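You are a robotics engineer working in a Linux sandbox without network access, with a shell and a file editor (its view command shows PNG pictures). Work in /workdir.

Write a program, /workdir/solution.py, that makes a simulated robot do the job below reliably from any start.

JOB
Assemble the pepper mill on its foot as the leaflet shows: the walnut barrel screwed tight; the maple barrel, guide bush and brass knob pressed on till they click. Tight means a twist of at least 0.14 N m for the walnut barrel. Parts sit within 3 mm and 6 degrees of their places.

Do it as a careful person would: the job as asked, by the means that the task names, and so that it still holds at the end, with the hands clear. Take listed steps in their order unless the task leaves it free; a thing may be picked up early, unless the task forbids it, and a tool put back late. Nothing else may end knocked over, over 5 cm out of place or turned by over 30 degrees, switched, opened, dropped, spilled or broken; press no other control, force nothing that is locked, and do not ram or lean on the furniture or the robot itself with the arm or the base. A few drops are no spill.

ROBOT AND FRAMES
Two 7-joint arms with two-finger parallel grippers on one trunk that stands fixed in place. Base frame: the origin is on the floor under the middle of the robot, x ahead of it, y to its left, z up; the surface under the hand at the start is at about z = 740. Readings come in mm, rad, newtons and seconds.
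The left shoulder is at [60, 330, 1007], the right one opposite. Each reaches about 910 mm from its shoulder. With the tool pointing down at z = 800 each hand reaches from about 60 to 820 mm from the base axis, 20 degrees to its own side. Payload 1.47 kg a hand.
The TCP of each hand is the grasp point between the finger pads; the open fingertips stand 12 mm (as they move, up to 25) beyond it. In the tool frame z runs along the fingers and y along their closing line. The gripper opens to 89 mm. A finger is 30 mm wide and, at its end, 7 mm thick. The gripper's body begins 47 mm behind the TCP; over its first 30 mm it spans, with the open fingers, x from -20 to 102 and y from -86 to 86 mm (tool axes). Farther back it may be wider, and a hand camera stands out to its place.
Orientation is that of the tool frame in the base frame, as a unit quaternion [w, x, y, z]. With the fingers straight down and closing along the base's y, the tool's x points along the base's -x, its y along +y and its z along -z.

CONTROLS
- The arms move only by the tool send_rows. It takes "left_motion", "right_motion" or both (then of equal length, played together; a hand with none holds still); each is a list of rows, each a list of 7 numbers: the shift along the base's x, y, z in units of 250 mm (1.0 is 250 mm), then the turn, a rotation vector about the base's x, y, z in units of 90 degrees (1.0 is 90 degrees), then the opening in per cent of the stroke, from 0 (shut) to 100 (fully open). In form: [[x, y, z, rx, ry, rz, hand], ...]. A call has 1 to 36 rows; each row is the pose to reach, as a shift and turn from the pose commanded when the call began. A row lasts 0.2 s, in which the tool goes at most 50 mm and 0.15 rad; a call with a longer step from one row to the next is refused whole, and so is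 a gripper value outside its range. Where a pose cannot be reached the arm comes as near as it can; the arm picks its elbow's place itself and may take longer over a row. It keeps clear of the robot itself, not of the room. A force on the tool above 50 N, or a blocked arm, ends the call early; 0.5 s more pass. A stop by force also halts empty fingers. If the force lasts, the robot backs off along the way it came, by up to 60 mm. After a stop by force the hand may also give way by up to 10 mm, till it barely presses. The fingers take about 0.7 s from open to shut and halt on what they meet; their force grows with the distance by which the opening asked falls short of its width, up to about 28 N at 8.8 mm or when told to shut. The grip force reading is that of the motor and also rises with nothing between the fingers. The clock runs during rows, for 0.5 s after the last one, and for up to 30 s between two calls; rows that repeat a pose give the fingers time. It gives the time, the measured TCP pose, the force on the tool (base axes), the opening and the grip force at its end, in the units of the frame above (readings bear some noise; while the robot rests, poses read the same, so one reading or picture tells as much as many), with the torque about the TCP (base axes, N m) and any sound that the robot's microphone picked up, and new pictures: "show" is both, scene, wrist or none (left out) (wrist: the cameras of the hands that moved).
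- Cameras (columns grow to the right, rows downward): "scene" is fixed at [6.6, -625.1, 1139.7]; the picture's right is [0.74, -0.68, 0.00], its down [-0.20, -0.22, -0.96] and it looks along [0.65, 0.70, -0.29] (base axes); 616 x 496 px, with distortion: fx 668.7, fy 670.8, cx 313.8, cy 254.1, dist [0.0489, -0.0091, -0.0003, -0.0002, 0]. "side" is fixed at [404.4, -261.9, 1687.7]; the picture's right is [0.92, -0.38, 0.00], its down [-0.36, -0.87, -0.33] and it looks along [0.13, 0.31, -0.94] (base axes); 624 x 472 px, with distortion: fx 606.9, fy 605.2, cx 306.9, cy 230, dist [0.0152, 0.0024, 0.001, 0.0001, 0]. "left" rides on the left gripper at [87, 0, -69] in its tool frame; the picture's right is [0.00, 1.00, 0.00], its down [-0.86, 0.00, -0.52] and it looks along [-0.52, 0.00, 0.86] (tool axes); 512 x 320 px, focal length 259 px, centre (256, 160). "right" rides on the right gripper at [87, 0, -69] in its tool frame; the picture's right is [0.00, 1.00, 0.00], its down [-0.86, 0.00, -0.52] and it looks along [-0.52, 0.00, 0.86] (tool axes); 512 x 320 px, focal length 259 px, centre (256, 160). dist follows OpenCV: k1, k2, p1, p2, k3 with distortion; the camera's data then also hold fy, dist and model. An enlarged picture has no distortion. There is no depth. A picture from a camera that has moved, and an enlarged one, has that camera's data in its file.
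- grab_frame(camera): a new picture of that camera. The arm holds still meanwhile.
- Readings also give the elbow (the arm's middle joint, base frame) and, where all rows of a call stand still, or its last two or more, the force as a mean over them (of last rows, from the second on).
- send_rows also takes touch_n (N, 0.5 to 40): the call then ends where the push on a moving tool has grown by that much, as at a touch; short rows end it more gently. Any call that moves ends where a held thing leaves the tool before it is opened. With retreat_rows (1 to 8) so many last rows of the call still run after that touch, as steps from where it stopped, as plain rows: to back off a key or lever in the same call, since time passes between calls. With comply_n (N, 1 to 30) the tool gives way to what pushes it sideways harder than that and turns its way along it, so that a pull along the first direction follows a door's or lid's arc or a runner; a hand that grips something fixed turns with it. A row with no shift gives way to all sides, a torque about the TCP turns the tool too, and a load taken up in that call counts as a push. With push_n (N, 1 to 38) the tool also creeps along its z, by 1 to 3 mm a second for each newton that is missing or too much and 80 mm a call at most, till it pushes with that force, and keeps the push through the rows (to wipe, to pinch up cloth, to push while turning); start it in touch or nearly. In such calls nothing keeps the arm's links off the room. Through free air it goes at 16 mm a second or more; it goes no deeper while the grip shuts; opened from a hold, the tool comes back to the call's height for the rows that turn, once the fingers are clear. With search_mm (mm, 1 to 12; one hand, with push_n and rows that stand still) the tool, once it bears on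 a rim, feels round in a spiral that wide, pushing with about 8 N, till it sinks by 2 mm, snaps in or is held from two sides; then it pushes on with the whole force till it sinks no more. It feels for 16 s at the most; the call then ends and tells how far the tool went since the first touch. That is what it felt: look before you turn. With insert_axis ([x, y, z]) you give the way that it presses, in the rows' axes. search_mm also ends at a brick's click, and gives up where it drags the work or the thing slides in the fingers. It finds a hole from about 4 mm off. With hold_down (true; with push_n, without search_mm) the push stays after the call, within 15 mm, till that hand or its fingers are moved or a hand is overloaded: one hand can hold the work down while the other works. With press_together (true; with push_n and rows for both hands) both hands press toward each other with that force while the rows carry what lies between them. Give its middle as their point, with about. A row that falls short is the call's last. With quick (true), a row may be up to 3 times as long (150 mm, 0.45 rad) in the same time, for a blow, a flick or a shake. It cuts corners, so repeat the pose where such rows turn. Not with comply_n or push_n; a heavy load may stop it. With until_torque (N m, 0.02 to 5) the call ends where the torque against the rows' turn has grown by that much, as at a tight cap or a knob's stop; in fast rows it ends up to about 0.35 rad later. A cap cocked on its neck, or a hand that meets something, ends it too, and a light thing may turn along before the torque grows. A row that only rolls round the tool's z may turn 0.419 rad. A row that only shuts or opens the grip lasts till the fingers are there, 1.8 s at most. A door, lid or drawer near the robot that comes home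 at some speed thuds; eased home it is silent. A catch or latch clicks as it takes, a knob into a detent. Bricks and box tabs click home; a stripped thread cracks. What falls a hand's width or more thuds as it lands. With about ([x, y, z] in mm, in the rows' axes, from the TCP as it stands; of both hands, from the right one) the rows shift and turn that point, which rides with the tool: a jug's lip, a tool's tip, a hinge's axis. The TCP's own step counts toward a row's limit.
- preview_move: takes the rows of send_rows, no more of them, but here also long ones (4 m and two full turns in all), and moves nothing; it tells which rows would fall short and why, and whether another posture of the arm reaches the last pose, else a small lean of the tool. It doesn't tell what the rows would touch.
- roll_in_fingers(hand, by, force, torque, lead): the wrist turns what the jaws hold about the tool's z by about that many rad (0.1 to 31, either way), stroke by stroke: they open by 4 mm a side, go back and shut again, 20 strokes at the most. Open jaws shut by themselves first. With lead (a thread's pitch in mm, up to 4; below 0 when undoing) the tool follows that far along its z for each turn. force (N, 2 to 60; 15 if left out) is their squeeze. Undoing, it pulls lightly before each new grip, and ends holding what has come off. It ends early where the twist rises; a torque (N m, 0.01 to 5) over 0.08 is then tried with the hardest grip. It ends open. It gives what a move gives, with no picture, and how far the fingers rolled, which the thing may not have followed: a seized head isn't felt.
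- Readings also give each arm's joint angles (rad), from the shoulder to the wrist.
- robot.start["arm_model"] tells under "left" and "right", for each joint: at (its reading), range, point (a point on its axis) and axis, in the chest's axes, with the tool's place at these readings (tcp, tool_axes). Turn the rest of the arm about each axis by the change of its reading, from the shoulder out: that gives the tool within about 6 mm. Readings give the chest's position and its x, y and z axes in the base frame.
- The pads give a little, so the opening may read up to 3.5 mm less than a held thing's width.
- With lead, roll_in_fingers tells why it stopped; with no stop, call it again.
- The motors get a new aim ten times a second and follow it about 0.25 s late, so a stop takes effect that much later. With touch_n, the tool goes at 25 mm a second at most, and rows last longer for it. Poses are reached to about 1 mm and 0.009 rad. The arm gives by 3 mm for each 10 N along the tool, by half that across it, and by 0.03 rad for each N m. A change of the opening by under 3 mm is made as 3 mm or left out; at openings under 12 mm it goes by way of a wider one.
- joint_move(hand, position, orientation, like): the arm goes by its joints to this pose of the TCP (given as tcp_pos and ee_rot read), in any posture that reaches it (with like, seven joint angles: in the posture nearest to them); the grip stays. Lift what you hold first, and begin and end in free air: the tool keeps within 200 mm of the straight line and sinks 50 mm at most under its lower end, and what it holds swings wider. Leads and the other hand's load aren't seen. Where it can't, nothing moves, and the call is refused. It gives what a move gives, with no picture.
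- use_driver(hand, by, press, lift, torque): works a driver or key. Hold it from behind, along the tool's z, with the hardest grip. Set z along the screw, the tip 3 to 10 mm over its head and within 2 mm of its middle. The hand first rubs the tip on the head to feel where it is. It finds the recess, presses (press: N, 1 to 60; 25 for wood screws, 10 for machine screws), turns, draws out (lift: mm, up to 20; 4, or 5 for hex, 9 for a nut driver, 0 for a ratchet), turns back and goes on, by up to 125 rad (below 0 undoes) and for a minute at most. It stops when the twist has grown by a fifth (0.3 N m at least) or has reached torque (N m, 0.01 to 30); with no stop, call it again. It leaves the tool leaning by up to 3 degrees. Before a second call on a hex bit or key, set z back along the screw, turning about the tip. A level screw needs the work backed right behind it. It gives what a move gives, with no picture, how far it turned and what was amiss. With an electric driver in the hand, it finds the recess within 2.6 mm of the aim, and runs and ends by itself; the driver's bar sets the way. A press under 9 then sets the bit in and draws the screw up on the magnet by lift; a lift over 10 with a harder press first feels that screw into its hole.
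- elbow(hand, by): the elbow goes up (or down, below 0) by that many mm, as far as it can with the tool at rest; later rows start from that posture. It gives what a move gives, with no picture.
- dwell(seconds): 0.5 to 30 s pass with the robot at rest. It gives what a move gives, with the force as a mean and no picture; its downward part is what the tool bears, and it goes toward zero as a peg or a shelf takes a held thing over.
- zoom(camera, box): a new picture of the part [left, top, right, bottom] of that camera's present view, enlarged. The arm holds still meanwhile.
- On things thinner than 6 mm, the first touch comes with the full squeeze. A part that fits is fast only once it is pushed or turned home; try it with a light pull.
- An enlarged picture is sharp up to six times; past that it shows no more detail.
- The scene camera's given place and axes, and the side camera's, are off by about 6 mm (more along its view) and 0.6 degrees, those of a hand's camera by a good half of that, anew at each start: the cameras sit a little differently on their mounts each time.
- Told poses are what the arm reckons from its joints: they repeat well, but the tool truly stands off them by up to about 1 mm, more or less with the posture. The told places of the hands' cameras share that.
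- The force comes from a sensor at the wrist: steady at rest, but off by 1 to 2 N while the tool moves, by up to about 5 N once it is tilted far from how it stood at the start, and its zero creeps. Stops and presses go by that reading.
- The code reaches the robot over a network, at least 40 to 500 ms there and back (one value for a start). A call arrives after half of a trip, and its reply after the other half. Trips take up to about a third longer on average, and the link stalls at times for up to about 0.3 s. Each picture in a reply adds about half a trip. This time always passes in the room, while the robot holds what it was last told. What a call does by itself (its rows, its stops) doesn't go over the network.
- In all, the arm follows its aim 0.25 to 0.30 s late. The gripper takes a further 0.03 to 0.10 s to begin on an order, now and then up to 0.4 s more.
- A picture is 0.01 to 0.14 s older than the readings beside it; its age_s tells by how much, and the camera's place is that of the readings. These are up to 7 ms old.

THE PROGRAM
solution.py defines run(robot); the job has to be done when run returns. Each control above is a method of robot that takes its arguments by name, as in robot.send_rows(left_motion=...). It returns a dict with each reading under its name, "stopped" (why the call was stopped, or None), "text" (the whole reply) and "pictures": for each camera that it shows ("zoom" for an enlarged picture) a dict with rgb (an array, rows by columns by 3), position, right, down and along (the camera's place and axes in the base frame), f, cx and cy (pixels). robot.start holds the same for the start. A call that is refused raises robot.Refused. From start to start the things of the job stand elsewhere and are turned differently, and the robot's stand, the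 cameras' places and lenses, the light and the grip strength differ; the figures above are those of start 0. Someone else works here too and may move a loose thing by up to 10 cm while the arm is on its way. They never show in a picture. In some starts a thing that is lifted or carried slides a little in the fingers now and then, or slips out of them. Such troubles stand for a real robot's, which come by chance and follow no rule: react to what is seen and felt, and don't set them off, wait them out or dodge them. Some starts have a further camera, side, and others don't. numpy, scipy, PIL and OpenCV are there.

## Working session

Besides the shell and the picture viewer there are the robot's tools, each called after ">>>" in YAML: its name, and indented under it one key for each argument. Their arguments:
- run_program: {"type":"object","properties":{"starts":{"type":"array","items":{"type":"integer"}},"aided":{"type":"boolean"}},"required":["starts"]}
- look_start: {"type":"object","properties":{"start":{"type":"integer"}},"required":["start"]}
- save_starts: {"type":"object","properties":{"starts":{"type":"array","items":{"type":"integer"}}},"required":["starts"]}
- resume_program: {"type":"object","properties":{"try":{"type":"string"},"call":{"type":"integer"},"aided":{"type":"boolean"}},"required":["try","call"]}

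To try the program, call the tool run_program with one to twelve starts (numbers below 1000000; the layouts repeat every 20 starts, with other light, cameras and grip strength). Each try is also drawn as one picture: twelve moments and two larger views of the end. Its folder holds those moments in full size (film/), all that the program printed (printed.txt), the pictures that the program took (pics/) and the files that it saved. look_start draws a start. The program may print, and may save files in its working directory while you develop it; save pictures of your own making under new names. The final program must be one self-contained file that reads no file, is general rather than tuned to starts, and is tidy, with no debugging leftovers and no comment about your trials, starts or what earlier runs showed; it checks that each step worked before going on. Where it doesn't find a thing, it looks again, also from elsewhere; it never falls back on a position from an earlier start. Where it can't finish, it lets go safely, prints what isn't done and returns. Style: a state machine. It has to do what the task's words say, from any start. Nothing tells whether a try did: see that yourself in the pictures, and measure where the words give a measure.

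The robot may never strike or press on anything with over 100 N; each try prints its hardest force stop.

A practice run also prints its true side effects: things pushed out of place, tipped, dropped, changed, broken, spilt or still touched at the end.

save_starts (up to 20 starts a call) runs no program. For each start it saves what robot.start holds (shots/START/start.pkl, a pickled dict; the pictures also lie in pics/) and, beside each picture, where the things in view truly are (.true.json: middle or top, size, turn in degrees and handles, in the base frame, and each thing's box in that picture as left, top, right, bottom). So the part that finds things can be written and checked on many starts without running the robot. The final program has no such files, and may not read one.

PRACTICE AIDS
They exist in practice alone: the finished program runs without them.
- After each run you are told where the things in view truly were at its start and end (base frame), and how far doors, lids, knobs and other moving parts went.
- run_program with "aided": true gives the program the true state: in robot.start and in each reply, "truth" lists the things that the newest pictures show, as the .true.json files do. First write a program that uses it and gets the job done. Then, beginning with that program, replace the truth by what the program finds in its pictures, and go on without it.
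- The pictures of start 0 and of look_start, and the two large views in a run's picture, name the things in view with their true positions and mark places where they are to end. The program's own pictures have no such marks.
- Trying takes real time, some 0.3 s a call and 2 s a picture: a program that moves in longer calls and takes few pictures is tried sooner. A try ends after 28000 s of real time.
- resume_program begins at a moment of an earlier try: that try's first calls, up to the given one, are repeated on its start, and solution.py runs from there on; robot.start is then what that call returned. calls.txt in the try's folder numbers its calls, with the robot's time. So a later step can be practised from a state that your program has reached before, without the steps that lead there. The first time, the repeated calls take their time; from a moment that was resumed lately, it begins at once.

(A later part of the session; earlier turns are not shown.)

```bash
cd /workdir && cat src/a_head.py src/b_shapes.py
```

```text
"""Assembles the pepper mill on its foot, in the order of the leaflet.

The hand cameras find every part by fitting its turned outline to the edges in a picture.
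A state machine then takes each part through pick, aim, lower, screw or press, and check.
Lengths are in mm; places are in the base frame unless they are said to be in the tool's.
"""

from collections import Counter, namedtuple

import cv2
import numpy as np
from scipy.spatial.transform import Rotation

UP = np.array([0.0, 0.0, 1.0])
BOARD_HEIGHT = 754.0    # the table and the board on it; measured again with each part
TILT = 37               # the hands lean so far that the shaft passes beside them
ROD_TOP = 168.0         # the shaft's tip over the foot's underside
PITCH = 2.5             # of the walnut barrel's thread
SCREW_TRAVEL = 5.0      # from where the thread catches to where it is tight
TIGHT = 0.18            # N m, with a margin over the 0.14 asked for
HARDEST_PRESS = 40.0    # N

# width: between the fingers. grip, back: the fingers' lowest corner over the part's underside and short of its
# axis. entry, home: its underside over the foot's, where it starts to engage and where it ends. straddle: the
# opening that sets the fingertips on its top. tint: see tint_of.
Part = namedtuple('Part', 'title width grip back entry home straddle clicks tint')
PARTS = {
    'foot': Part('mill foot', 56.8, 1.5, 12, 0, 0, None, False, (-0.57, 0.02, -0.11)),
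    'shaft': Part('grinder shaft', 6, 33, 12, 16, 8, None, False, (-0.38, -0.04, -0.08)),
    'coil': Part('coil spring', 12, 2, 3, ROD_TOP, 22, 10, False, (-0.16, -0.06, -0.11)),
    'burr': Part('ring burr', 32, 15.5, 2, 15, 8, 24, False, (-0.08, -0.07, -0.15)),
    'seat': Part('blue spring seat', 28, 0.3, 1.5, ROD_TOP, 36, 10, False, (-0.41, -0.23, -0.40)),
    'walnut': Part('walnut barrel', 33.8, 53.5, 3, 32, 15, 24, False, (-0.61, 0.01, -0.10)),
    'band': Part('purple band', 47, 0.3, 1, 84, 67, 37, False, (-0.31, 0.04, -0.17)),
    'maple': Part('maple barrel', 53, 22, 3, 84, 75, 28, True, (-0.06, -0.03, -0.04)),
    'bush': Part('guide bush', 32, 7.3, 1.5, ROD_TOP, 110, 12, True, (-0.51, -0.09, -0.19)),
    'head': Part('domed head', 55, 4, 2, ROD_TOP, 117, 10, False, (-0.47, 0.03, -0.10)),
    'collar': Part('steel collar', 26, 0.3, 1, ROD_TOP, 151, 10, False, (-0.11, -0.07, -0.14)),
    'knob': Part('brass knob', 20, 2, 2, ROD_TOP, 159, 0, True, (-0.25, 0.05, 0.16)),
}

# (radius, height) outlines in mm, from each part's underside; the shaft's from the underside of its cone.
OUTLINES = {
    'foot': [(3.2, 0), (28, 0), (28.3, 6), (28.4, 12), (28.25, 17.7), (27, 19.7), (28.2, 20.5), (27.45, 24),
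             (22.1, 24), (21.35, 22.4), (21.35, 15), (16.35, 15), (16.35, 8.1), (3.2, 8.1)],
    'shaft': [(0, 0), (10.85, 0), (10.85, 3.7), (5.55, 14), (3, 14), (3, 158.5), (1.55, 160), (0, 160)],
    'coil': [(5.2, 0), (5.9, 0.7), (5.9, 13.3), (5.2, 14), (4.5, 13.3), (4.5, 0.7)],
    'burr': [(11.5, 0), (15.2, 0), (16, 0.8), (16, 22.2), (15.2, 23), (12.5, 23), (11.5, 22)],
    'seat': [(3.3, 0), (13.6, 0), (14, 0.4), (14, 8), (12.5, 8), (12.5, 2), (6, 2), (6, 8), (3.3, 8)],
    'walnut': [(17, 0), (20.3, 0), (20.3, 8.9), (27.35, 8.9), (27.5, 13.5), (26.2, 19.6), (25, 25), (24, 30),
               (23.2, 35), (22.3, 40), (22, 47), (22.45, 52), (16.9, 52), (16.9, 68), (15.9, 69), (12.25, 69),
               (12.25, 40), (17, 30)],
    'band': [(18.1, 0), (22.7, 0), (23.45, 0.8), (23.45, 7.2), (22.7, 8), (18.1, 8), (17.25, 7.2), (17.25, 0.8)],
    'maple': [(17.1, 0), (22.5, 0), (22.75, 6), (23.05, 10), (23.7, 14), (24.6, 19), (25.7, 24), (26.6, 32),
              (26.4, 37), (25.6, 42), (13.15, 42), (12.35, 41.1), (12.35, 14), (17.1, 14)],
    'bush': [(3.3, 0), (11, 0), (11.9, 0.9), (11.9, 7), (16, 7), (16, 15), (15, 16), (3.3, 16)],
    'head': [(3.4, 0), (22.3, 0), (25.15, 2.5), (27.25, 8), (27.5, 14), (26.6, 20.8), (24.5, 25.7), (20.9, 30.4),
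             (16.9, 32.6), (10.6, 33.9), (3.4, 33.9)],
    'collar': [(3.25, 0), (12.2, 0), (13, 0.8), (13, 7.2), (12.2, 8), (4.45, 8), (3.25, 6.7)],
    'knob': [(3, 0), (9.5, 0), (9.95, 0.5), (9.95, 12.9), (9.35, 14.7), (8.6, 16.3), (5.3, 18.45), (0, 19.05),
             (0, 10), (3, 10)],
}
```

```bash
cd /workdir && cat src/c_vision.py src/d_survey.py
```

```text
# ---------------------------------------------------------------- geometry and edge fitting

def unit(v):
    return v / np.linalg.norm(v, axis=-1, keepdims=True)


def turn_by(rotvec):
    return Rotation.from_rotvec(rotvec).as_matrix()


def lean(pose):
    """Rotation of a pose (x, y, z, lean about x, lean about y)."""
    return turn_by([pose[3], pose[4], 0.0])


def pose_of(point, axis=UP):
    swing = np.cross(UP, axis)
    swing *= np.arctan2(np.linalg.norm(swing), axis[2]) / max(np.linalg.norm(swing), 1e-9)
    return np.r_[point, swing[:2]]


class Shape:
    """A turned body, given by closed outlines that run up their outer side. Only its span of heights is fitted."""

    def __init__(self, loops, span=(-np.inf, np.inf)):
        loops = [np.array(loop, float) for loop in loops]
        self.a = np.vstack(loops)
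        self.b = np.vstack([np.roll(loop, -1, 0) for loop in loops])
        before = np.vstack([np.roll(loop, 1, 0) for loop in loops])
        self.normal = unit((self.b - self.a) @ [[0, -1], [1, 0]])
        self.normal_before = unit((self.a - before) @ [[0, -1], [1, 0]])
        self.crease = (self.normal * self.normal_before).sum(1) < np.cos(np.radians(38))
        self.bottom, self.top = np.clip(span, self.a[:, 1].min(), self.a[:, 1].max())
        self.radius = self.a[(self.a[:, 1] >= self.bottom) & (self.a[:, 1] <= self.top), 0].max()

    def hull(self, pose):
        """Points on the ends of the cylinder round the span."""
        phi = np.arange(16) * np.pi / 8
        ring = self.radius * np.c_[np.cos(phi), np.sin(phi), 0 * phi]
        return np.vstack([ring + self.bottom * UP, ring + self.top * UP]) @ lean(pose).T + pose[:3]

    def hides(self, points, eye):
        """Which of the points the body hides from the eye (all in its own frame)."""
        way = unit(eye - points)
        nr, nz = self.normal.T
        rest = (self.normal * self.a).sum(1) - nz * points[:, 2:]
        qa = nr ** 2 * (way[:, :2] ** 2).sum(1)[:, None] - (nz * way[:, 2:]) ** 2 + 1e-12
        qb = nr ** 2 * (points[:, :2] * way[:, :2]).sum(1)[:, None] + rest * nz * way[:, 2:]
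        qc = nr ** 2 * (points[:, :2] ** 2).sum(1)[:, None] - rest ** 2
        root = np.sqrt(np.maximum(qb ** 2 - qa * qc, 0))
        side = self.b - self.a
        hidden = np.zeros(len(points), bool)
        for t in ((root - qb) / qa, (-root - qb) / qa):
            dr = np.hypot(points[:, :1] + t * way[:, :1], points[:, 1:2] + t * way[:, 1:2]) - self.a[:, 0]
            dz = points[:, 2:] + t * way[:, 2:] - self.a[:, 1]
            along = (dr * side[:, 0] + dz * side[:, 1]) / (side ** 2).sum(1)
            hidden |= ((t > 0.1) & (abs(dr * nr + dz * nz) < 1e-3) & (along >= 0) & (along <= 1)).any(1)
        return hidden

    def edges(self, eye, step):
        """Points and tangents of the silhouettes and creases that the eye sees."""
        reach, bearing = np.hypot(eye[0], eye[1]), np.arctan2(eye[1], eye[0])
        rows = []
        for a, b, n, m, crease in zip(self.a, self.b, self.normal, self.normal_before, self.crease):
            count = int(2 * np.pi * a[0] / step)
            phi = (np.arange(count) + 0.5) * 2 * np.pi / max(count, 1)
            front = [k[0] * (reach * np.cos(phi) - a[0]) + k[1] * (eye[2] - a[1]) > 0 for k in (n, m)]
            phi = phi[(front[0] != front[1]) | (crease & front[0])]
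            rows.append(np.c_[phi, np.tile([*a, *unit(n + m), 0, 0, 1], (len(phi), 1))])
            if abs(n[0]) > 0.01 and max(a[0], b[0]) > 0:
                cos = (n[0] * a[0] - n[1] * (eye[2] - a[1])) / (n[0] * reach)
                count = int(np.linalg.norm(b - a) / step + 0.5)
                if abs(cos) < 1 and count:
                    line = a + (np.arange(count)[:, None] + 0.5) / count * (b - a)
                    for phi in (np.arccos(cos), -np.arccos(cos)):
                        rows.append(np.c_[np.full(count, phi), line, np.tile([*n, *unit(b - a), 0], (count, 1))])
        rows = np.vstack(rows)
        phi, r, z, nr, nz, tr, tz, tphi = rows[(rows[:, 2] >= self.bottom) & (rows[:, 2] <= self.top)].T
        c, s = np.cos(phi + bearing), np.sin(phi + bearing)
        points = np.c_[r * c, r * s, z]
        tangents = np.c_[tr * c - tphi * s, tr * s + tphi * c, tz]
        seen = ~self.hides(points + 0.04 * np.c_[nr * c, nr * s, nz], eye)
        return points[seen], tangents[seen]


def shape_of(name):
    return Shape([OUTLINES[name]], (0, 45) if name == 'shaft' else (-np.inf, np.inf))


def stack_of(heights, span=(-np.inf, np.inf)):
    return Shape([np.array(OUTLINES[name]) + [0, height] for name, height in heights.items()], span)


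class View:
    """A picture, its camera's place, and a test for what stands in the camera's way."""

    def __init__(self, image, eye, axes, focal, centre, blocked=None):
        self.image, self.eye, self.axes, self.focal, self.centre = image, eye, axes, focal, np.array(centre)
        self.blocked = blocked or (lambda points: np.zeros(len(points), bool))
        self.size = np.array(image.shape[1::-1])
        self.smooth = cv2.GaussianBlur(image, (0, 0), 0.9)
        self.gx, self.gy = (cv2.Sobel(self.smooth, cv2.CV_32F, *d, ksize=1, scale=0.5) for d in ((1, 0), (0, 1)))
        self.faint = max(1.6 * float(np.median(np.linalg.norm(np.dstack([self.gx, self.gy]), axis=2))), 0.008)
        self._half = self._maps = None

    def behind(self, shape, pose):
        """This view, with what the shape at that pose hides left out as well."""
        turn = lean(pose)

        def blocked(points):
            return self.blocked(points) | shape.hides((points - pose[:3]) @ turn, (self.eye - pose[:3]) @ turn)
        return View(self.image, self.eye, self.axes, self.focal, self.centre, blocked)

    def halved(self, times):
        if times == 0:
            return self
        if self._half is None:
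            image = cv2.resize(self.image, None, fx=0.5, fy=0.5, interpolation=cv2.INTER_AREA)
            self._half = View(image, self.eye, self.axes, self.focal / 2, (self.centre - 0.5) / 2, self.blocked)
        return self._half.halved(times - 1)

    def project(self, points):
        d = (points - self.eye) @ self.axes.T
        return self.focal * d[..., :2] / d[..., 2:] + self.centre

    def ray(self, pixels):
        d = (np.asarray(pixels, float) - self.centre) / self.focal
        return d @ self.axes[:2] + self.axes[2]

    def on_level(self, pixels, z):
        ray = self.ray(pixels)
        return self.eye + ray * (z - self.eye[2]) / ray[..., 2:]

    def mm_per_pixel(self, point):
        return max((point - self.eye) @ self.axes[2], 20.0) / self.focal

    def inside(self, pixels, margin=3):
        return ((pixels > margin) & (pixels < self.size - 1 - margin)).all(-1)

    def sample(self, pixels):
        pixels = pixels.astype(np.float32)
        return cv2.remap(self.smooth, pixels[..., 0], pixels[..., 1], cv2.INTER_LINEAR, borderMode=cv2.BORDER_REPLICATE)

    def trace(self, points, tangents):
        """Pixels and normals of edge points, their drawn length, and how they move with the points."""
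        pixels = self.project(points)
        depth = (points - self.eye) @ self.axes[2]
        slope = (self.focal * self.axes[:2] - (pixels - self.centre)[:, :, None] * self.axes[2]) / depth[:, None, None]
        drawn = np.einsum('nij,nj->ni', slope, tangents)
        length = np.linalg.norm(drawn, axis=1) + 1e-9
        normals = drawn[:, ::-1] * [1, -1] / length[:, None]
        return pixels, normals, length * depth / self.focal, np.einsum('ni,nij->nj', normals, slope)

    def nearest_edges(self, pixels, normals, reach):
        """Offset of the likeliest edge along each normal, and its strength from 0 to 1."""
        k = np.arange(-reach - 2, reach + 3.0)
        line = pixels[:, None] + k[:, None] * normals[:, None]
        sideways = (normals[:, ::-1] * [1, -1])[:, None]
        colour = sum(self.sample(line + j * sideways) for j in (-1.5, 0, 1.5)) / 3
        rise = np.linalg.norm(colour[:, 2:] - colour[:, :-2], axis=2) / 2
        left, mid, right = rise[:, :-2], rise[:, 1:-1], rise[:, 2:]
        strength = mid ** 2 / (mid ** 2 + self.faint ** 2) * ((mid >= left) & (mid > right))
        offset = k[2:-2] + 0.5 * (right - left) / np.maximum(2 * mid - left - right, 1e-6)
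        best = np.arange(len(pixels)), (strength * mid ** 0.25 * np.exp(-(k[2:-2] / reach) ** 2)).argmax(1)
        return np.clip(offset[best], -reach, reach), strength[best]

    def shift_scores(self, pixels, normals, weights, reach):
        """How well the edge points match, for each whole shift of up to reach pixels."""
        if self._maps is None:
            self._maps = []
            for angle in np.arange(12) * np.pi / 12:
                c, s = np.cos(angle), np.sin(angle)
                across = np.linalg.norm(c * self.gx + s * self.gy, axis=2)
                rise = np.maximum(across - 1.5 * np.linalg.norm(c * self.gy - s * self.gx, axis=2), 0)
                self._maps.append((rise / (rise + 1.5 * self.faint)).astype(np.float32))
        total = np.zeros((2 * reach + 1, 2 * reach + 1), np.float32)
        bins = np.rint(np.arctan2(normals[:, 1], normals[:, 0]) * 12 / np.pi).astype(int) % 12
        for (u, v), k, weight in zip(np.rint(pixels).astype(int) - reach, bins, weights):
            part = self._maps[k][max(v, 0):max(v + 2 * reach + 1, 0), max(u, 0):max(u + 2 * reach + 1, 0)]
            total[max(-v, 0):max(-v, 0) + part.shape[0], max(-u, 0):max(-u, 0) + part.shape[1]] += weight * part
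        return total / max(weights.sum(), 1e-9)


def visible_edges(shape, pose, view, spacing=4.0):
    turn = lean(pose)
    points, tangents = shape.edges((view.eye - pose[:3]) @ turn, spacing * view.mm_per_pixel(pose[:3]))
    points, tangents = points @ turn.T + pose[:3], tangents @ turn.T
    free = ~view.blocked(points)
    return points[free], tangents[free]


def matched(view, points, tangents, reach):
    """Edge points in the picture with their offsets, robust weights, slopes and the share that matches."""
    pixels, normals, length, slope = view.trace(points, tangents)
    keep = view.inside(pixels)
    if keep.sum() < 6:
        return points[:0], np.zeros(0), np.zeros(0), slope[:0], 0.0
    offset, strength = view.nearest_edges(pixels[keep], normals[keep], reach)
    weight = length[keep] * strength * np.maximum(1 - (offset / (reach + 0.3)) ** 2, 0) ** 2
    share = weight.sum() / length[keep].sum()
    return points[keep], offset, weight * 120 / max(length[keep].sum(), 30), slope[keep], share


def refine(shape, views, pose, mean, sigma, reaches):
    """Pull a pose onto the edges in the views. Gives the pose and the share of matching edges."""
    pose, share = np.array(pose, float), 0.0
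    for reach in reaches:
        normal, pull, shares = np.diag(sigma ** -2.0), (mean - pose) / sigma ** 2, []
        for view in views:
            points, offset, weight, slope, share = matched(view, *visible_edges(shape, pose, view), reach)
            jacobian = np.c_[slope, np.cross(points - pose[:3], slope)[:, :2]]
            normal += jacobian.T @ (weight[:, None] * jacobian)
            pull += jacobian.T @ (weight * offset)
            shares.append(share)
        pose += np.linalg.solve(normal, pull)
        share = min(shares)
    return pose, share


def peaks(scores, count):
    rows, columns = np.nonzero(scores == cv2.dilate(scores, np.ones((5, 5), np.uint8)))
    order = np.argsort(-scores[rows, columns])[:count]
    return np.c_[columns[order], rows[order]]


def locate(shape, view, mean, sigma):
    """Search a view for a shape near a pose. Gives the best pose and its share of matching edges."""
    sigma = np.array(sigma, float)
    middle = mean[:3] + lean(mean)[:, 2] * (shape.top + shape.bottom) / 2
    width = max(2 * shape.radius, 14) / view.mm_per_pixel(middle)
    top = int(np.clip(np.log2(width / 44), 0, 2))
    coarse = view.halved(top)
    pixels, normals, length, _ = coarse.trace(*visible_edges(shape, mean, coarse, 2.0))
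    reach = int(min(3 * sigma[:3].max() / coarse.mm_per_pixel(middle), 60)) + 2
    grid = np.stack(np.meshgrid(*[np.arange(-reach, reach + 1)] * 2), -1)
    rays = unit(coarse.ray(coarse.project(middle) + grid))
    depth = (rays * (middle - view.eye) / sigma[:3] ** 2).sum(-1) / (rays ** 2 / sigma[:3] ** 2).sum(-1)
    shifts = view.eye + rays * depth[..., None] - middle
    scores = coarse.shift_scores(pixels, normals, length, reach) - 0.006 * ((shifts / sigma[:3]) ** 2).sum(-1)
    best, best_share, best_score = np.array(mean, float), 0.0, -np.inf
    for u, v in peaks(scores.astype(np.float32), 4):
        pose = mean + np.r_[shifts[v, u], 0, 0]
        for level in range(top, -1, -1):
            pose, share = refine(shape, [view.halved(level)], pose, mean, sigma, (3, 3, 2, 2) if level == top else (3, 2, 2))
        score = share - 0.006 * (((pose - mean) / sigma) ** 2).sum()
        if score > best_score:
            best, best_share, best_score = pose, share, score
    return best, best_share


# ---------------------------------------------------------------- finding things on the board

def wooden(colours):
    red, green, blue = np.moveaxis(colours, -1, 0)
    return (abs(red - green - 0.16) < 0.1) & (abs(green - blue - 0.29) < 0.13) & (green > 4.6)


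def find_board(views, z):
    """Corners of the largest wooden patch that the views show at height z, or None."""
    cell = 3.0
    grid = np.stack(np.meshgrid(np.arange(100, 1000, cell), np.arange(-700, 700, cell), z, indexing='ij'), -1)[:, :, 0]
    wood = np.zeros(grid.shape[:2], bool)
    for view in views:
        pixels = view.project(grid)
        wood |= view.inside(pixels, 0) & wooden(view.sample(pixels))
    wood = cv2.morphologyEx(wood.astype(np.uint8), cv2.MORPH_OPEN, np.ones((9, 9), np.uint8))
    count, labels, stats, _ = cv2.connectedComponentsWithStats(wood)
    if count < 2 or stats[1:, cv2.CC_STAT_AREA].max() * cell ** 2 < 40000:
        return None
    patch = grid[labels == 1 + stats[1:, cv2.CC_STAT_AREA].argmax()]
    return cv2.boxPoints(cv2.minAreaRect(patch[:, :2].astype(np.float32)))


def depth_inside(corners, point):
    return cv2.pointPolygonTest(corners, (float(point[0]), float(point[1])), True)


def drawn_area(shape, pose, view):
    pixels = view.project(visible_edges(shape, pose, view, 2.0)[0])
    area = np.zeros(view.image.shape[:2], np.uint8)
    if len(pixels) > 2:
        cv2.fillConvexPoly(area, cv2.convexHull(np.rint(pixels).astype(np.int32)), 1)
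    return area.astype(bool)


def tint_of(area, view):
    """Mean colour of an area against the wood: brightness, red over green, green over blue."""
    wood = wooden(view.smooth)
    red, green, blue = view.smooth[area].mean(0) - np.median(view.smooth[wood] if wood.any() else view.smooth[0], 0)
    return np.array([green, red - green, green - blue])


def sightings(shape, tint, view, corners, z, margin):
    """Places within the corners where the shape may stand: (score, position, area in the picture)."""
    coarse, reach = view.halved(int(shape.radius > 20)), 16
    rough = []
    for u in range(reach, coarse.size[0] + reach, 2 * reach):
        for v in range(reach, coarse.size[1] + reach, 2 * reach):
            point = coarse.on_level((u, v), z)
            if depth_inside(corners, point) > -margin - 1.5 * reach * coarse.mm_per_pixel(point):
                pixels, normals, length, _ = coarse.trace(*visible_edges(shape, pose_of(point), coarse, 2.0))
                scores = coarse.shift_scores(pixels, normals, length, reach)
                rough += [(scores[j, i], coarse.on_level((u + i - reach, v + j - reach), z)) for i, j in peaks(scores, 2)]
    tried, found = [], []
    for _, point in sorted(rough, key=lambda item: -item[0]):
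        if depth_inside(corners, point) < -margin or any(np.linalg.norm(point - other) < 8 for other in tried):
            continue
        tried.append(point)
        pose, share = locate(shape, view, pose_of(point), [2.5, 2.5, 1.5, 0.003, 0.003])
        area = drawn_area(shape, pose, view)
        if share > 0.3 and area.any():
            miss = (tint_of(area, view) - tint) / [0.18, 0.05, 0.05] if tint is not None else np.zeros(3)
            found.append((share - 0.025 * (miss ** 2).sum(), pose[:3], area))
        if len(tried) == 8:
            break
    return found


def things_in(view, wanted, corners, z, margin):
    """The best sighting (score, position) of each wanted (shape, tint); no two share a place in the picture."""
    offers = [(name, *sighting) for name, (shape, tint) in wanted.items()
              for sighting in sightings(shape, tint, view, corners, z, margin)]
    found, taken = {}, np.zeros(view.image.shape[:2], bool)
    for name, score, position, area in sorted(offers, key=lambda offer: -offer[1] - 0.04 * np.log(offer[3].sum())):
        if name not in found and score > 0.42 and taken[area].mean() < 0.5:
            found[name] = score, position
            taken |= area
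    return found
```

```bash
cd /workdir && cat src/e_hand.py
```

```text
# ---------------------------------------------------------------- the hands

CAMERA_PLACE = np.array([86.5, 0.0, -69.5])
CAMERA_AXES = unit(np.array([[0, 1, 0], [-0.857, 0, -0.516], [-0.516, 0, 0.857]]))
CAMERA_FOCAL, CAMERA_SIZE = 259.0, np.array([512, 320])
STROKE = 88.8
TOUCH = 4.0     # N
GIVE = 0.25     # mm that a hand drifts from its shoulder for each mm that it is pressed down
# Edges of a finger that its camera sees, in tool axes from the middle of the pad's end.
FINGER_EDGES = np.array([[(14.87, 2.8, -1.44), (14.87, 6, -1.44)], [(15.87, 6.95, -5), (15.87, 6.95, -16)],
                         [(7.9, 12, -12), (7.9, 13.5, -12)], [(7.92, 13.9, -17), (7.92, 13.9, -30)],
                         [(10, 0.1, -1.44), (-10, 0.1, -1.44)], [(-14.6, 0.1, -6), (-14.6, 0.1, -30)]])
# Boxes (two corners, tool axes) round the gripper's body, the wrist, the plug and the camera.
BODY_BOXES = np.array([[(-25, -52, -140), (25, 52, -47)], [(-45, -45, -260), (45, 45, -125)],
                       [(-56, -18, -119), (-25, 18, -77)], [(25, -14, -100), (98, 14, -62)],
                       [(98, -14, -100), (112, 14, -80)]], float)


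class Stuck(Exception):
    """The job cannot go on."""


class Setback(Exception):
    """A step did not work and is to be tried again."""


class Lost(Setback):
    """A thing is no longer where it was seen."""


def attitude(azimuth, tilt=TILT):
    """The tool pointing down and leaning toward the azimuth (degrees), its camera underneath."""
    return Rotation.from_euler('yz', [-tilt, azimuth], degrees=True).as_matrix() @ np.diag([-1.0, 1, -1])


def heading(rot):
    """Level unit vectors ahead of the tool and to its left."""
    left = unit(rot[:, 1] * [1, 1, 0])
    return np.cross(left, UP), left


def finger_end(opening):
    return np.sqrt(55 ** 2 - (opening / 2 - 8.9) ** 2) - 30


def grip_place(spot, rot, width, grip, back):
    """The TCP that puts the fingers' lowest corner so far over a spot and so far short of it."""
    return spot + grip * UP - back * heading(rot)[0] - rot @ [15, 0, finger_end(width)]


def finger_boxes(opening):
    y, z = opening / 2, finger_end(opening)
    boxes = np.array([[(-16, y, z - 45), (16, y + 7, z)], [(-8, y + 7, z - 60), (8, y + 14, z - 12)],
                      [(-20, y + 3, -75), (20, 56 + 0.34 * opening, z - 42)]])
    return np.vstack([boxes, np.sort(boxes * [1, -1, 1], 1)])


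def hand_points(opening):
    """Points all over the hand, in tool axes."""
    points = []
    for low, high in np.vstack([finger_boxes(opening), BODY_BOXES]):
        grid = np.stack(np.meshgrid(*[np.linspace(a, b, int((b - a) / 7) + 2) for a, b in zip(low, high)]), -1)
        points.append(grid[((grid == low) | (grid == high)).any(-1)])
    return np.vstack(points)


class Fingers:
    """The fingers as a shape to fit, in tool axes."""
    radius, bottom, top = 40, 10, 10

    def __init__(self, opening):
        ends = FINGER_EDGES + [0, opening / 2, finger_end(opening)]
        ends = np.vstack([ends, ends * [1, -1, 1]])
        self.points = np.linspace(ends[:, 0], ends[:, 1], 10).reshape(-1, 3)
        self.tangents = np.tile(unit(ends[:, 1] - ends[:, 0]), (10, 1))

    def edges(self, eye, step):
        return self.points, self.tangents


class Hand:
    """One arm with its gripper and camera. pos and rot are measured, aim and aim_rot commanded."""

    def __init__(self, robot, side):
        self.robot, self.side, self.sign = robot, side, 1 if side == 'left' else -1
        self.shoulder = np.array([60, 330 * self.sign, 1007])
        self.eye, self.axes = CAMERA_PLACE, CAMERA_AXES
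        self.bias = np.zeros(3)
        self.load = None
        self.clicks = 0
        self.read(robot.start)
        self.aim, self.aim_rot, self.asked = self.pos, self.rot, self.opening
        self.usual_joints = None    # kept while the arm is in its screwing posture

    def read(self, reply):
        self.pos = np.array(reply[self.side + '_tcp_pos']) + self.bias
        self.rot = Rotation.from_quat(np.roll(reply[self.side + '_ee_rot'], -1)).as_matrix()
        self.opening = reply[self.side + '_opening']
        self.joints = reply[self.side + '_joint angles']
        self.force = np.array(reply[self.side + '_wrist_force'])
        self.torque = np.array(reply[self.side + '_ft_torque'])
        heard = ' '.join(line for line in (reply.get('text') or '').splitlines() if line.startswith('heard'))
        self.clicks += 'snap' in heard or 'click' in heard

    def plane(self, point):
        """Azimuth from the shoulder to a point."""
        return np.degrees(np.arctan2(point[1] - self.shoulder[1], point[0] - self.shoulder[0]))

    def send(self, shifts, turns=None, pressing=False, **options):
        """Play rows of shifts and turns. Tells whether the call was stopped."""
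        turns = np.zeros_like(shifts) if turns is None else turns
        rows = np.c_[shifts / 250, turns / (np.pi / 2), np.full(len(shifts), min(100 * self.asked / STROKE, 100))]
        reply = self.robot.send_rows(**{self.side + '_motion': rows.tolist()}, **options)
        self.read(reply)
        self.aim, self.aim_rot = self.aim + shifts[-1], turn_by(turns[-1]) @ self.aim_rot
        if reply['stopped'] or not pressing:
            gain = 1 if reply['stopped'] or np.linalg.norm(self.pos - self.aim) > 3 else 0.25
            self.aim = self.aim + gain * (self.pos - self.aim)
            self.aim_rot = turn_by(gain * Rotation.from_matrix(self.rot @ self.aim_rot.T).as_rotvec()) @ self.aim_rot
        if self.load and self.opening < PARTS[self.load[0]].width - 4.5:
            title, self.load = PARTS[self.load[0]].title, None
            raise Lost(f'the {title} slipped out of the fingers')
        return bool(reply['stopped'])

    def move(self, pos, rot=None, **options):
        """Go straight to a pose, easing in and out."""
        rot = self.aim_rot if rot is None else rot
        for _ in range(4):
            shift, turn = pos - self.aim, Rotation.from_matrix(rot @ self.aim_rot.T).as_rotvec()
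            if np.linalg.norm(shift) < 0.3 and np.linalg.norm(turn) < 0.003:
                return
            count = int(max(np.linalg.norm(shift) / (20 if self.load else 28), np.linalg.norm(turn) / 0.085)) + 2
            share = (1 - np.cos(np.pi * np.arange(1, min(count, 36) + 1) / min(count, 36)))[:, None] / 2
            share *= min(1, 36 / count)
            if self.send(share * shift, share * turn, **options):
                raise Setback(f'something is in the way of the {self.side} hand')
            if count <= 36 and np.linalg.norm(pos - self.pos) < 2.5:
                return
        raise Setback(f'the {self.side} hand cannot reach its place')

    def sink(self, pos, pace):
        """Go to a place at so many mm a row, or till the hand touches. Tells whether it touched."""
        count = min(int(np.linalg.norm(pos - self.aim) / pace) + 1, 36)
        return self.send(np.arange(1, count + 1)[:, None] / count * (pos - self.aim), touch_n=TOUCH)

    def stand(self):
        """Rest for a steady reading."""
        self.send(np.zeros((3, 3)), pressing=True)

    def push(self, force, depth):
        """Press straight down till a click, a force or a depth, and ease off. Tells how far the hand sank."""
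        self.stand()
        start, zero, clicks = self.pos, self.force, self.clicks
        outward = unit((start - self.shoulder) * [1, 1, 0])
        for _ in range(30):
            felt, drift = self.force - zero, self.pos - start
            if self.clicks > clicks or felt[2] > force or -drift[2] > depth:
                break
            step = np.clip((force - felt[2]) / 4, 1, 3)
            sideways = (0.15 * felt - 0.4 * drift) * [1, 1, 0] - GIVE * step * outward
            if self.send(np.array([[0.5], [1], [1], [1]]) * (sideways - step * UP), pressing=True):
                break
        sunk = start[2] - self.pos[2]
        self.send(np.arange(1, 5)[:, None] / 4 * (start - (sunk - 0.3) * UP - self.aim))
        return sunk

    def grip(self, opening):
        self.asked = min(opening, STROKE)
        self.send(np.zeros((3, 3)))

    def swing(self, pos, rot, like):
        """Go by the joints to another posture of the arm."""
        self.read(self.robot.joint_move(hand=self.side, position=pos.tolist(), like=list(like),
                                        orientation=np.roll(Rotation.from_matrix(rot).as_quat(), 1).tolist()))
        self.aim, self.aim_rot = self.pos, self.rot

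    def hold(self, name, pose):
        """Note where a part with that pose sits in the tool."""
        self.load = name, (pose[:3] - self.pos) @ self.rot, lean(pose)[:, 2] @ self.rot

    def load_pose(self):
        return pose_of(self.pos + self.rot @ self.load[1], self.rot @ self.load[2])

    def carrying(self, spot, rot):
        """The tool's pose, near rot, that has the load upright with its underside at the spot."""
        rot = lean(pose_of(spot, rot @ self.load[2])).T @ rot
        return spot - rot @ self.load[1], rot

    def points(self, opening):
        """Points of the hand and its load, in tool axes."""
        if not self.load:
            return hand_points(opening)
        shape = shape_of(self.load[0])
        ends = (shape.hull(self.load_pose()) - self.pos) @ self.rot
        stub = self.load[1] - (7 if self.load[0] == 'shaft' else 0) * self.load[2]
        return np.vstack([hand_points(opening), ends, stub])

    def picture(self, box):
        """An enlarged picture, as a view in tool axes. Its camera's place tells the hand's pose best."""
        reply = self.robot.zoom(camera=self.side, box=[int(round(edge)) for edge in box])
        picture = reply['pictures']['zoom']
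        self.rot = Rotation.from_matrix(np.array([picture[key] for key in ('right', 'down', 'along')]).T
                                        @ CAMERA_AXES).as_matrix()
        pos = picture['position'] - self.rot @ CAMERA_PLACE
        change = 0.5 * (pos - self.pos)
        self.pos, self.bias, self.aim = pos, self.bias + change, self.aim + 0.5 * change
        image = np.log(picture['rgb'].astype(np.float32) + 40)
        return View(image, self.eye, self.axes, picture['f'], (picture['cx'] - 0.5, picture['cy'] - 0.5))

    def look(self, points=None, margin=0):
        """A view in the base frame, enlarged on the points and a margin round them."""
        middle, half = CAMERA_SIZE / 2, CAMERA_SIZE / 2
        if points is not None:
            seen = ((points - self.pos) @ self.rot - self.eye) @ self.axes.T
            pixels = np.vstack([CAMERA_FOCAL * (seen[:, :2] + side) / np.maximum(seen[:, 2:], 20) for side in (-margin, margin)])
            low, high = (np.clip(edge + middle, 0, CAMERA_SIZE) for edge in (pixels.min(0), pixels.max(0)))
            half = half * np.clip(((high - low) / CAMERA_SIZE).max(), 1 / 6, 1)
            middle = np.clip((low + high) / 2, half, CAMERA_SIZE - half)
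        view = self.picture(np.r_[middle - half, middle + half])
        pos, rot, boxes = self.pos, self.rot, finger_boxes(self.opening) + [[-0.7], [0.7]]

        def blocked(places):
            way = ((places - pos) @ rot - self.eye)[:, None, None]
            crossings = (boxes - self.eye) / np.where(way == 0, 1e-9, way)
            enter, leave = crossings.min(2).max(2), crossings.max(2).min(2)
            return ((enter < leave) & (enter < 1) & (leave > 0)).any(1)
        return View(view.image, pos + rot @ self.eye, self.axes @ rot.T, view.focal, view.centre, blocked)

    def calibrate_place(self):
        """Find where the camera sits from how it sees the fingers. Tells whether it saw them."""
        view = self.picture([106, 132, 406, 320])
        fits = [locate(Fingers(self.opening), view, np.r_[depth * self.axes[2], 0, 0], [4, 4, 4, 1e-5, 1e-5])
                for depth in (-6, 0, 6)]
        pose, share = max(fits, key=lambda fit: fit[1])
        if share > 0.55:
            self.eye = self.eye - pose[:3]
        return share > 0.55

    def calibrate_turn(self, sights):
        """Find how the camera is turned from sights of one thing, all taken in one attitude. Gives its place."""
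        rows = [sight.weight @ np.c_[np.eye(3), np.cross(np.eye(3), sight.pose[:3] - sight.eye)] for sight in sights]
        rows = np.vstack(rows + [np.c_[np.zeros((3, 3)), np.eye(3) / 0.008]])
        sides = np.hstack([sight.weight @ sight.pose[:3] for sight in sights] + [np.zeros(3)])
        answer = np.linalg.lstsq(rows, sides, rcond=None)[0]
        if abs(rows @ answer - sides).max() > 4:
            raise Lost('the mill foot was moved')
        turn, tips = turn_by(answer[3:] @ self.rot).T, np.array([0, 0, 15.0])
        eye, self.axes = tips + turn.T @ (self.eye - tips), self.axes @ turn
        self.eye, shift = eye, self.rot @ (eye - self.eye)
        return answer[:3] + shift
```

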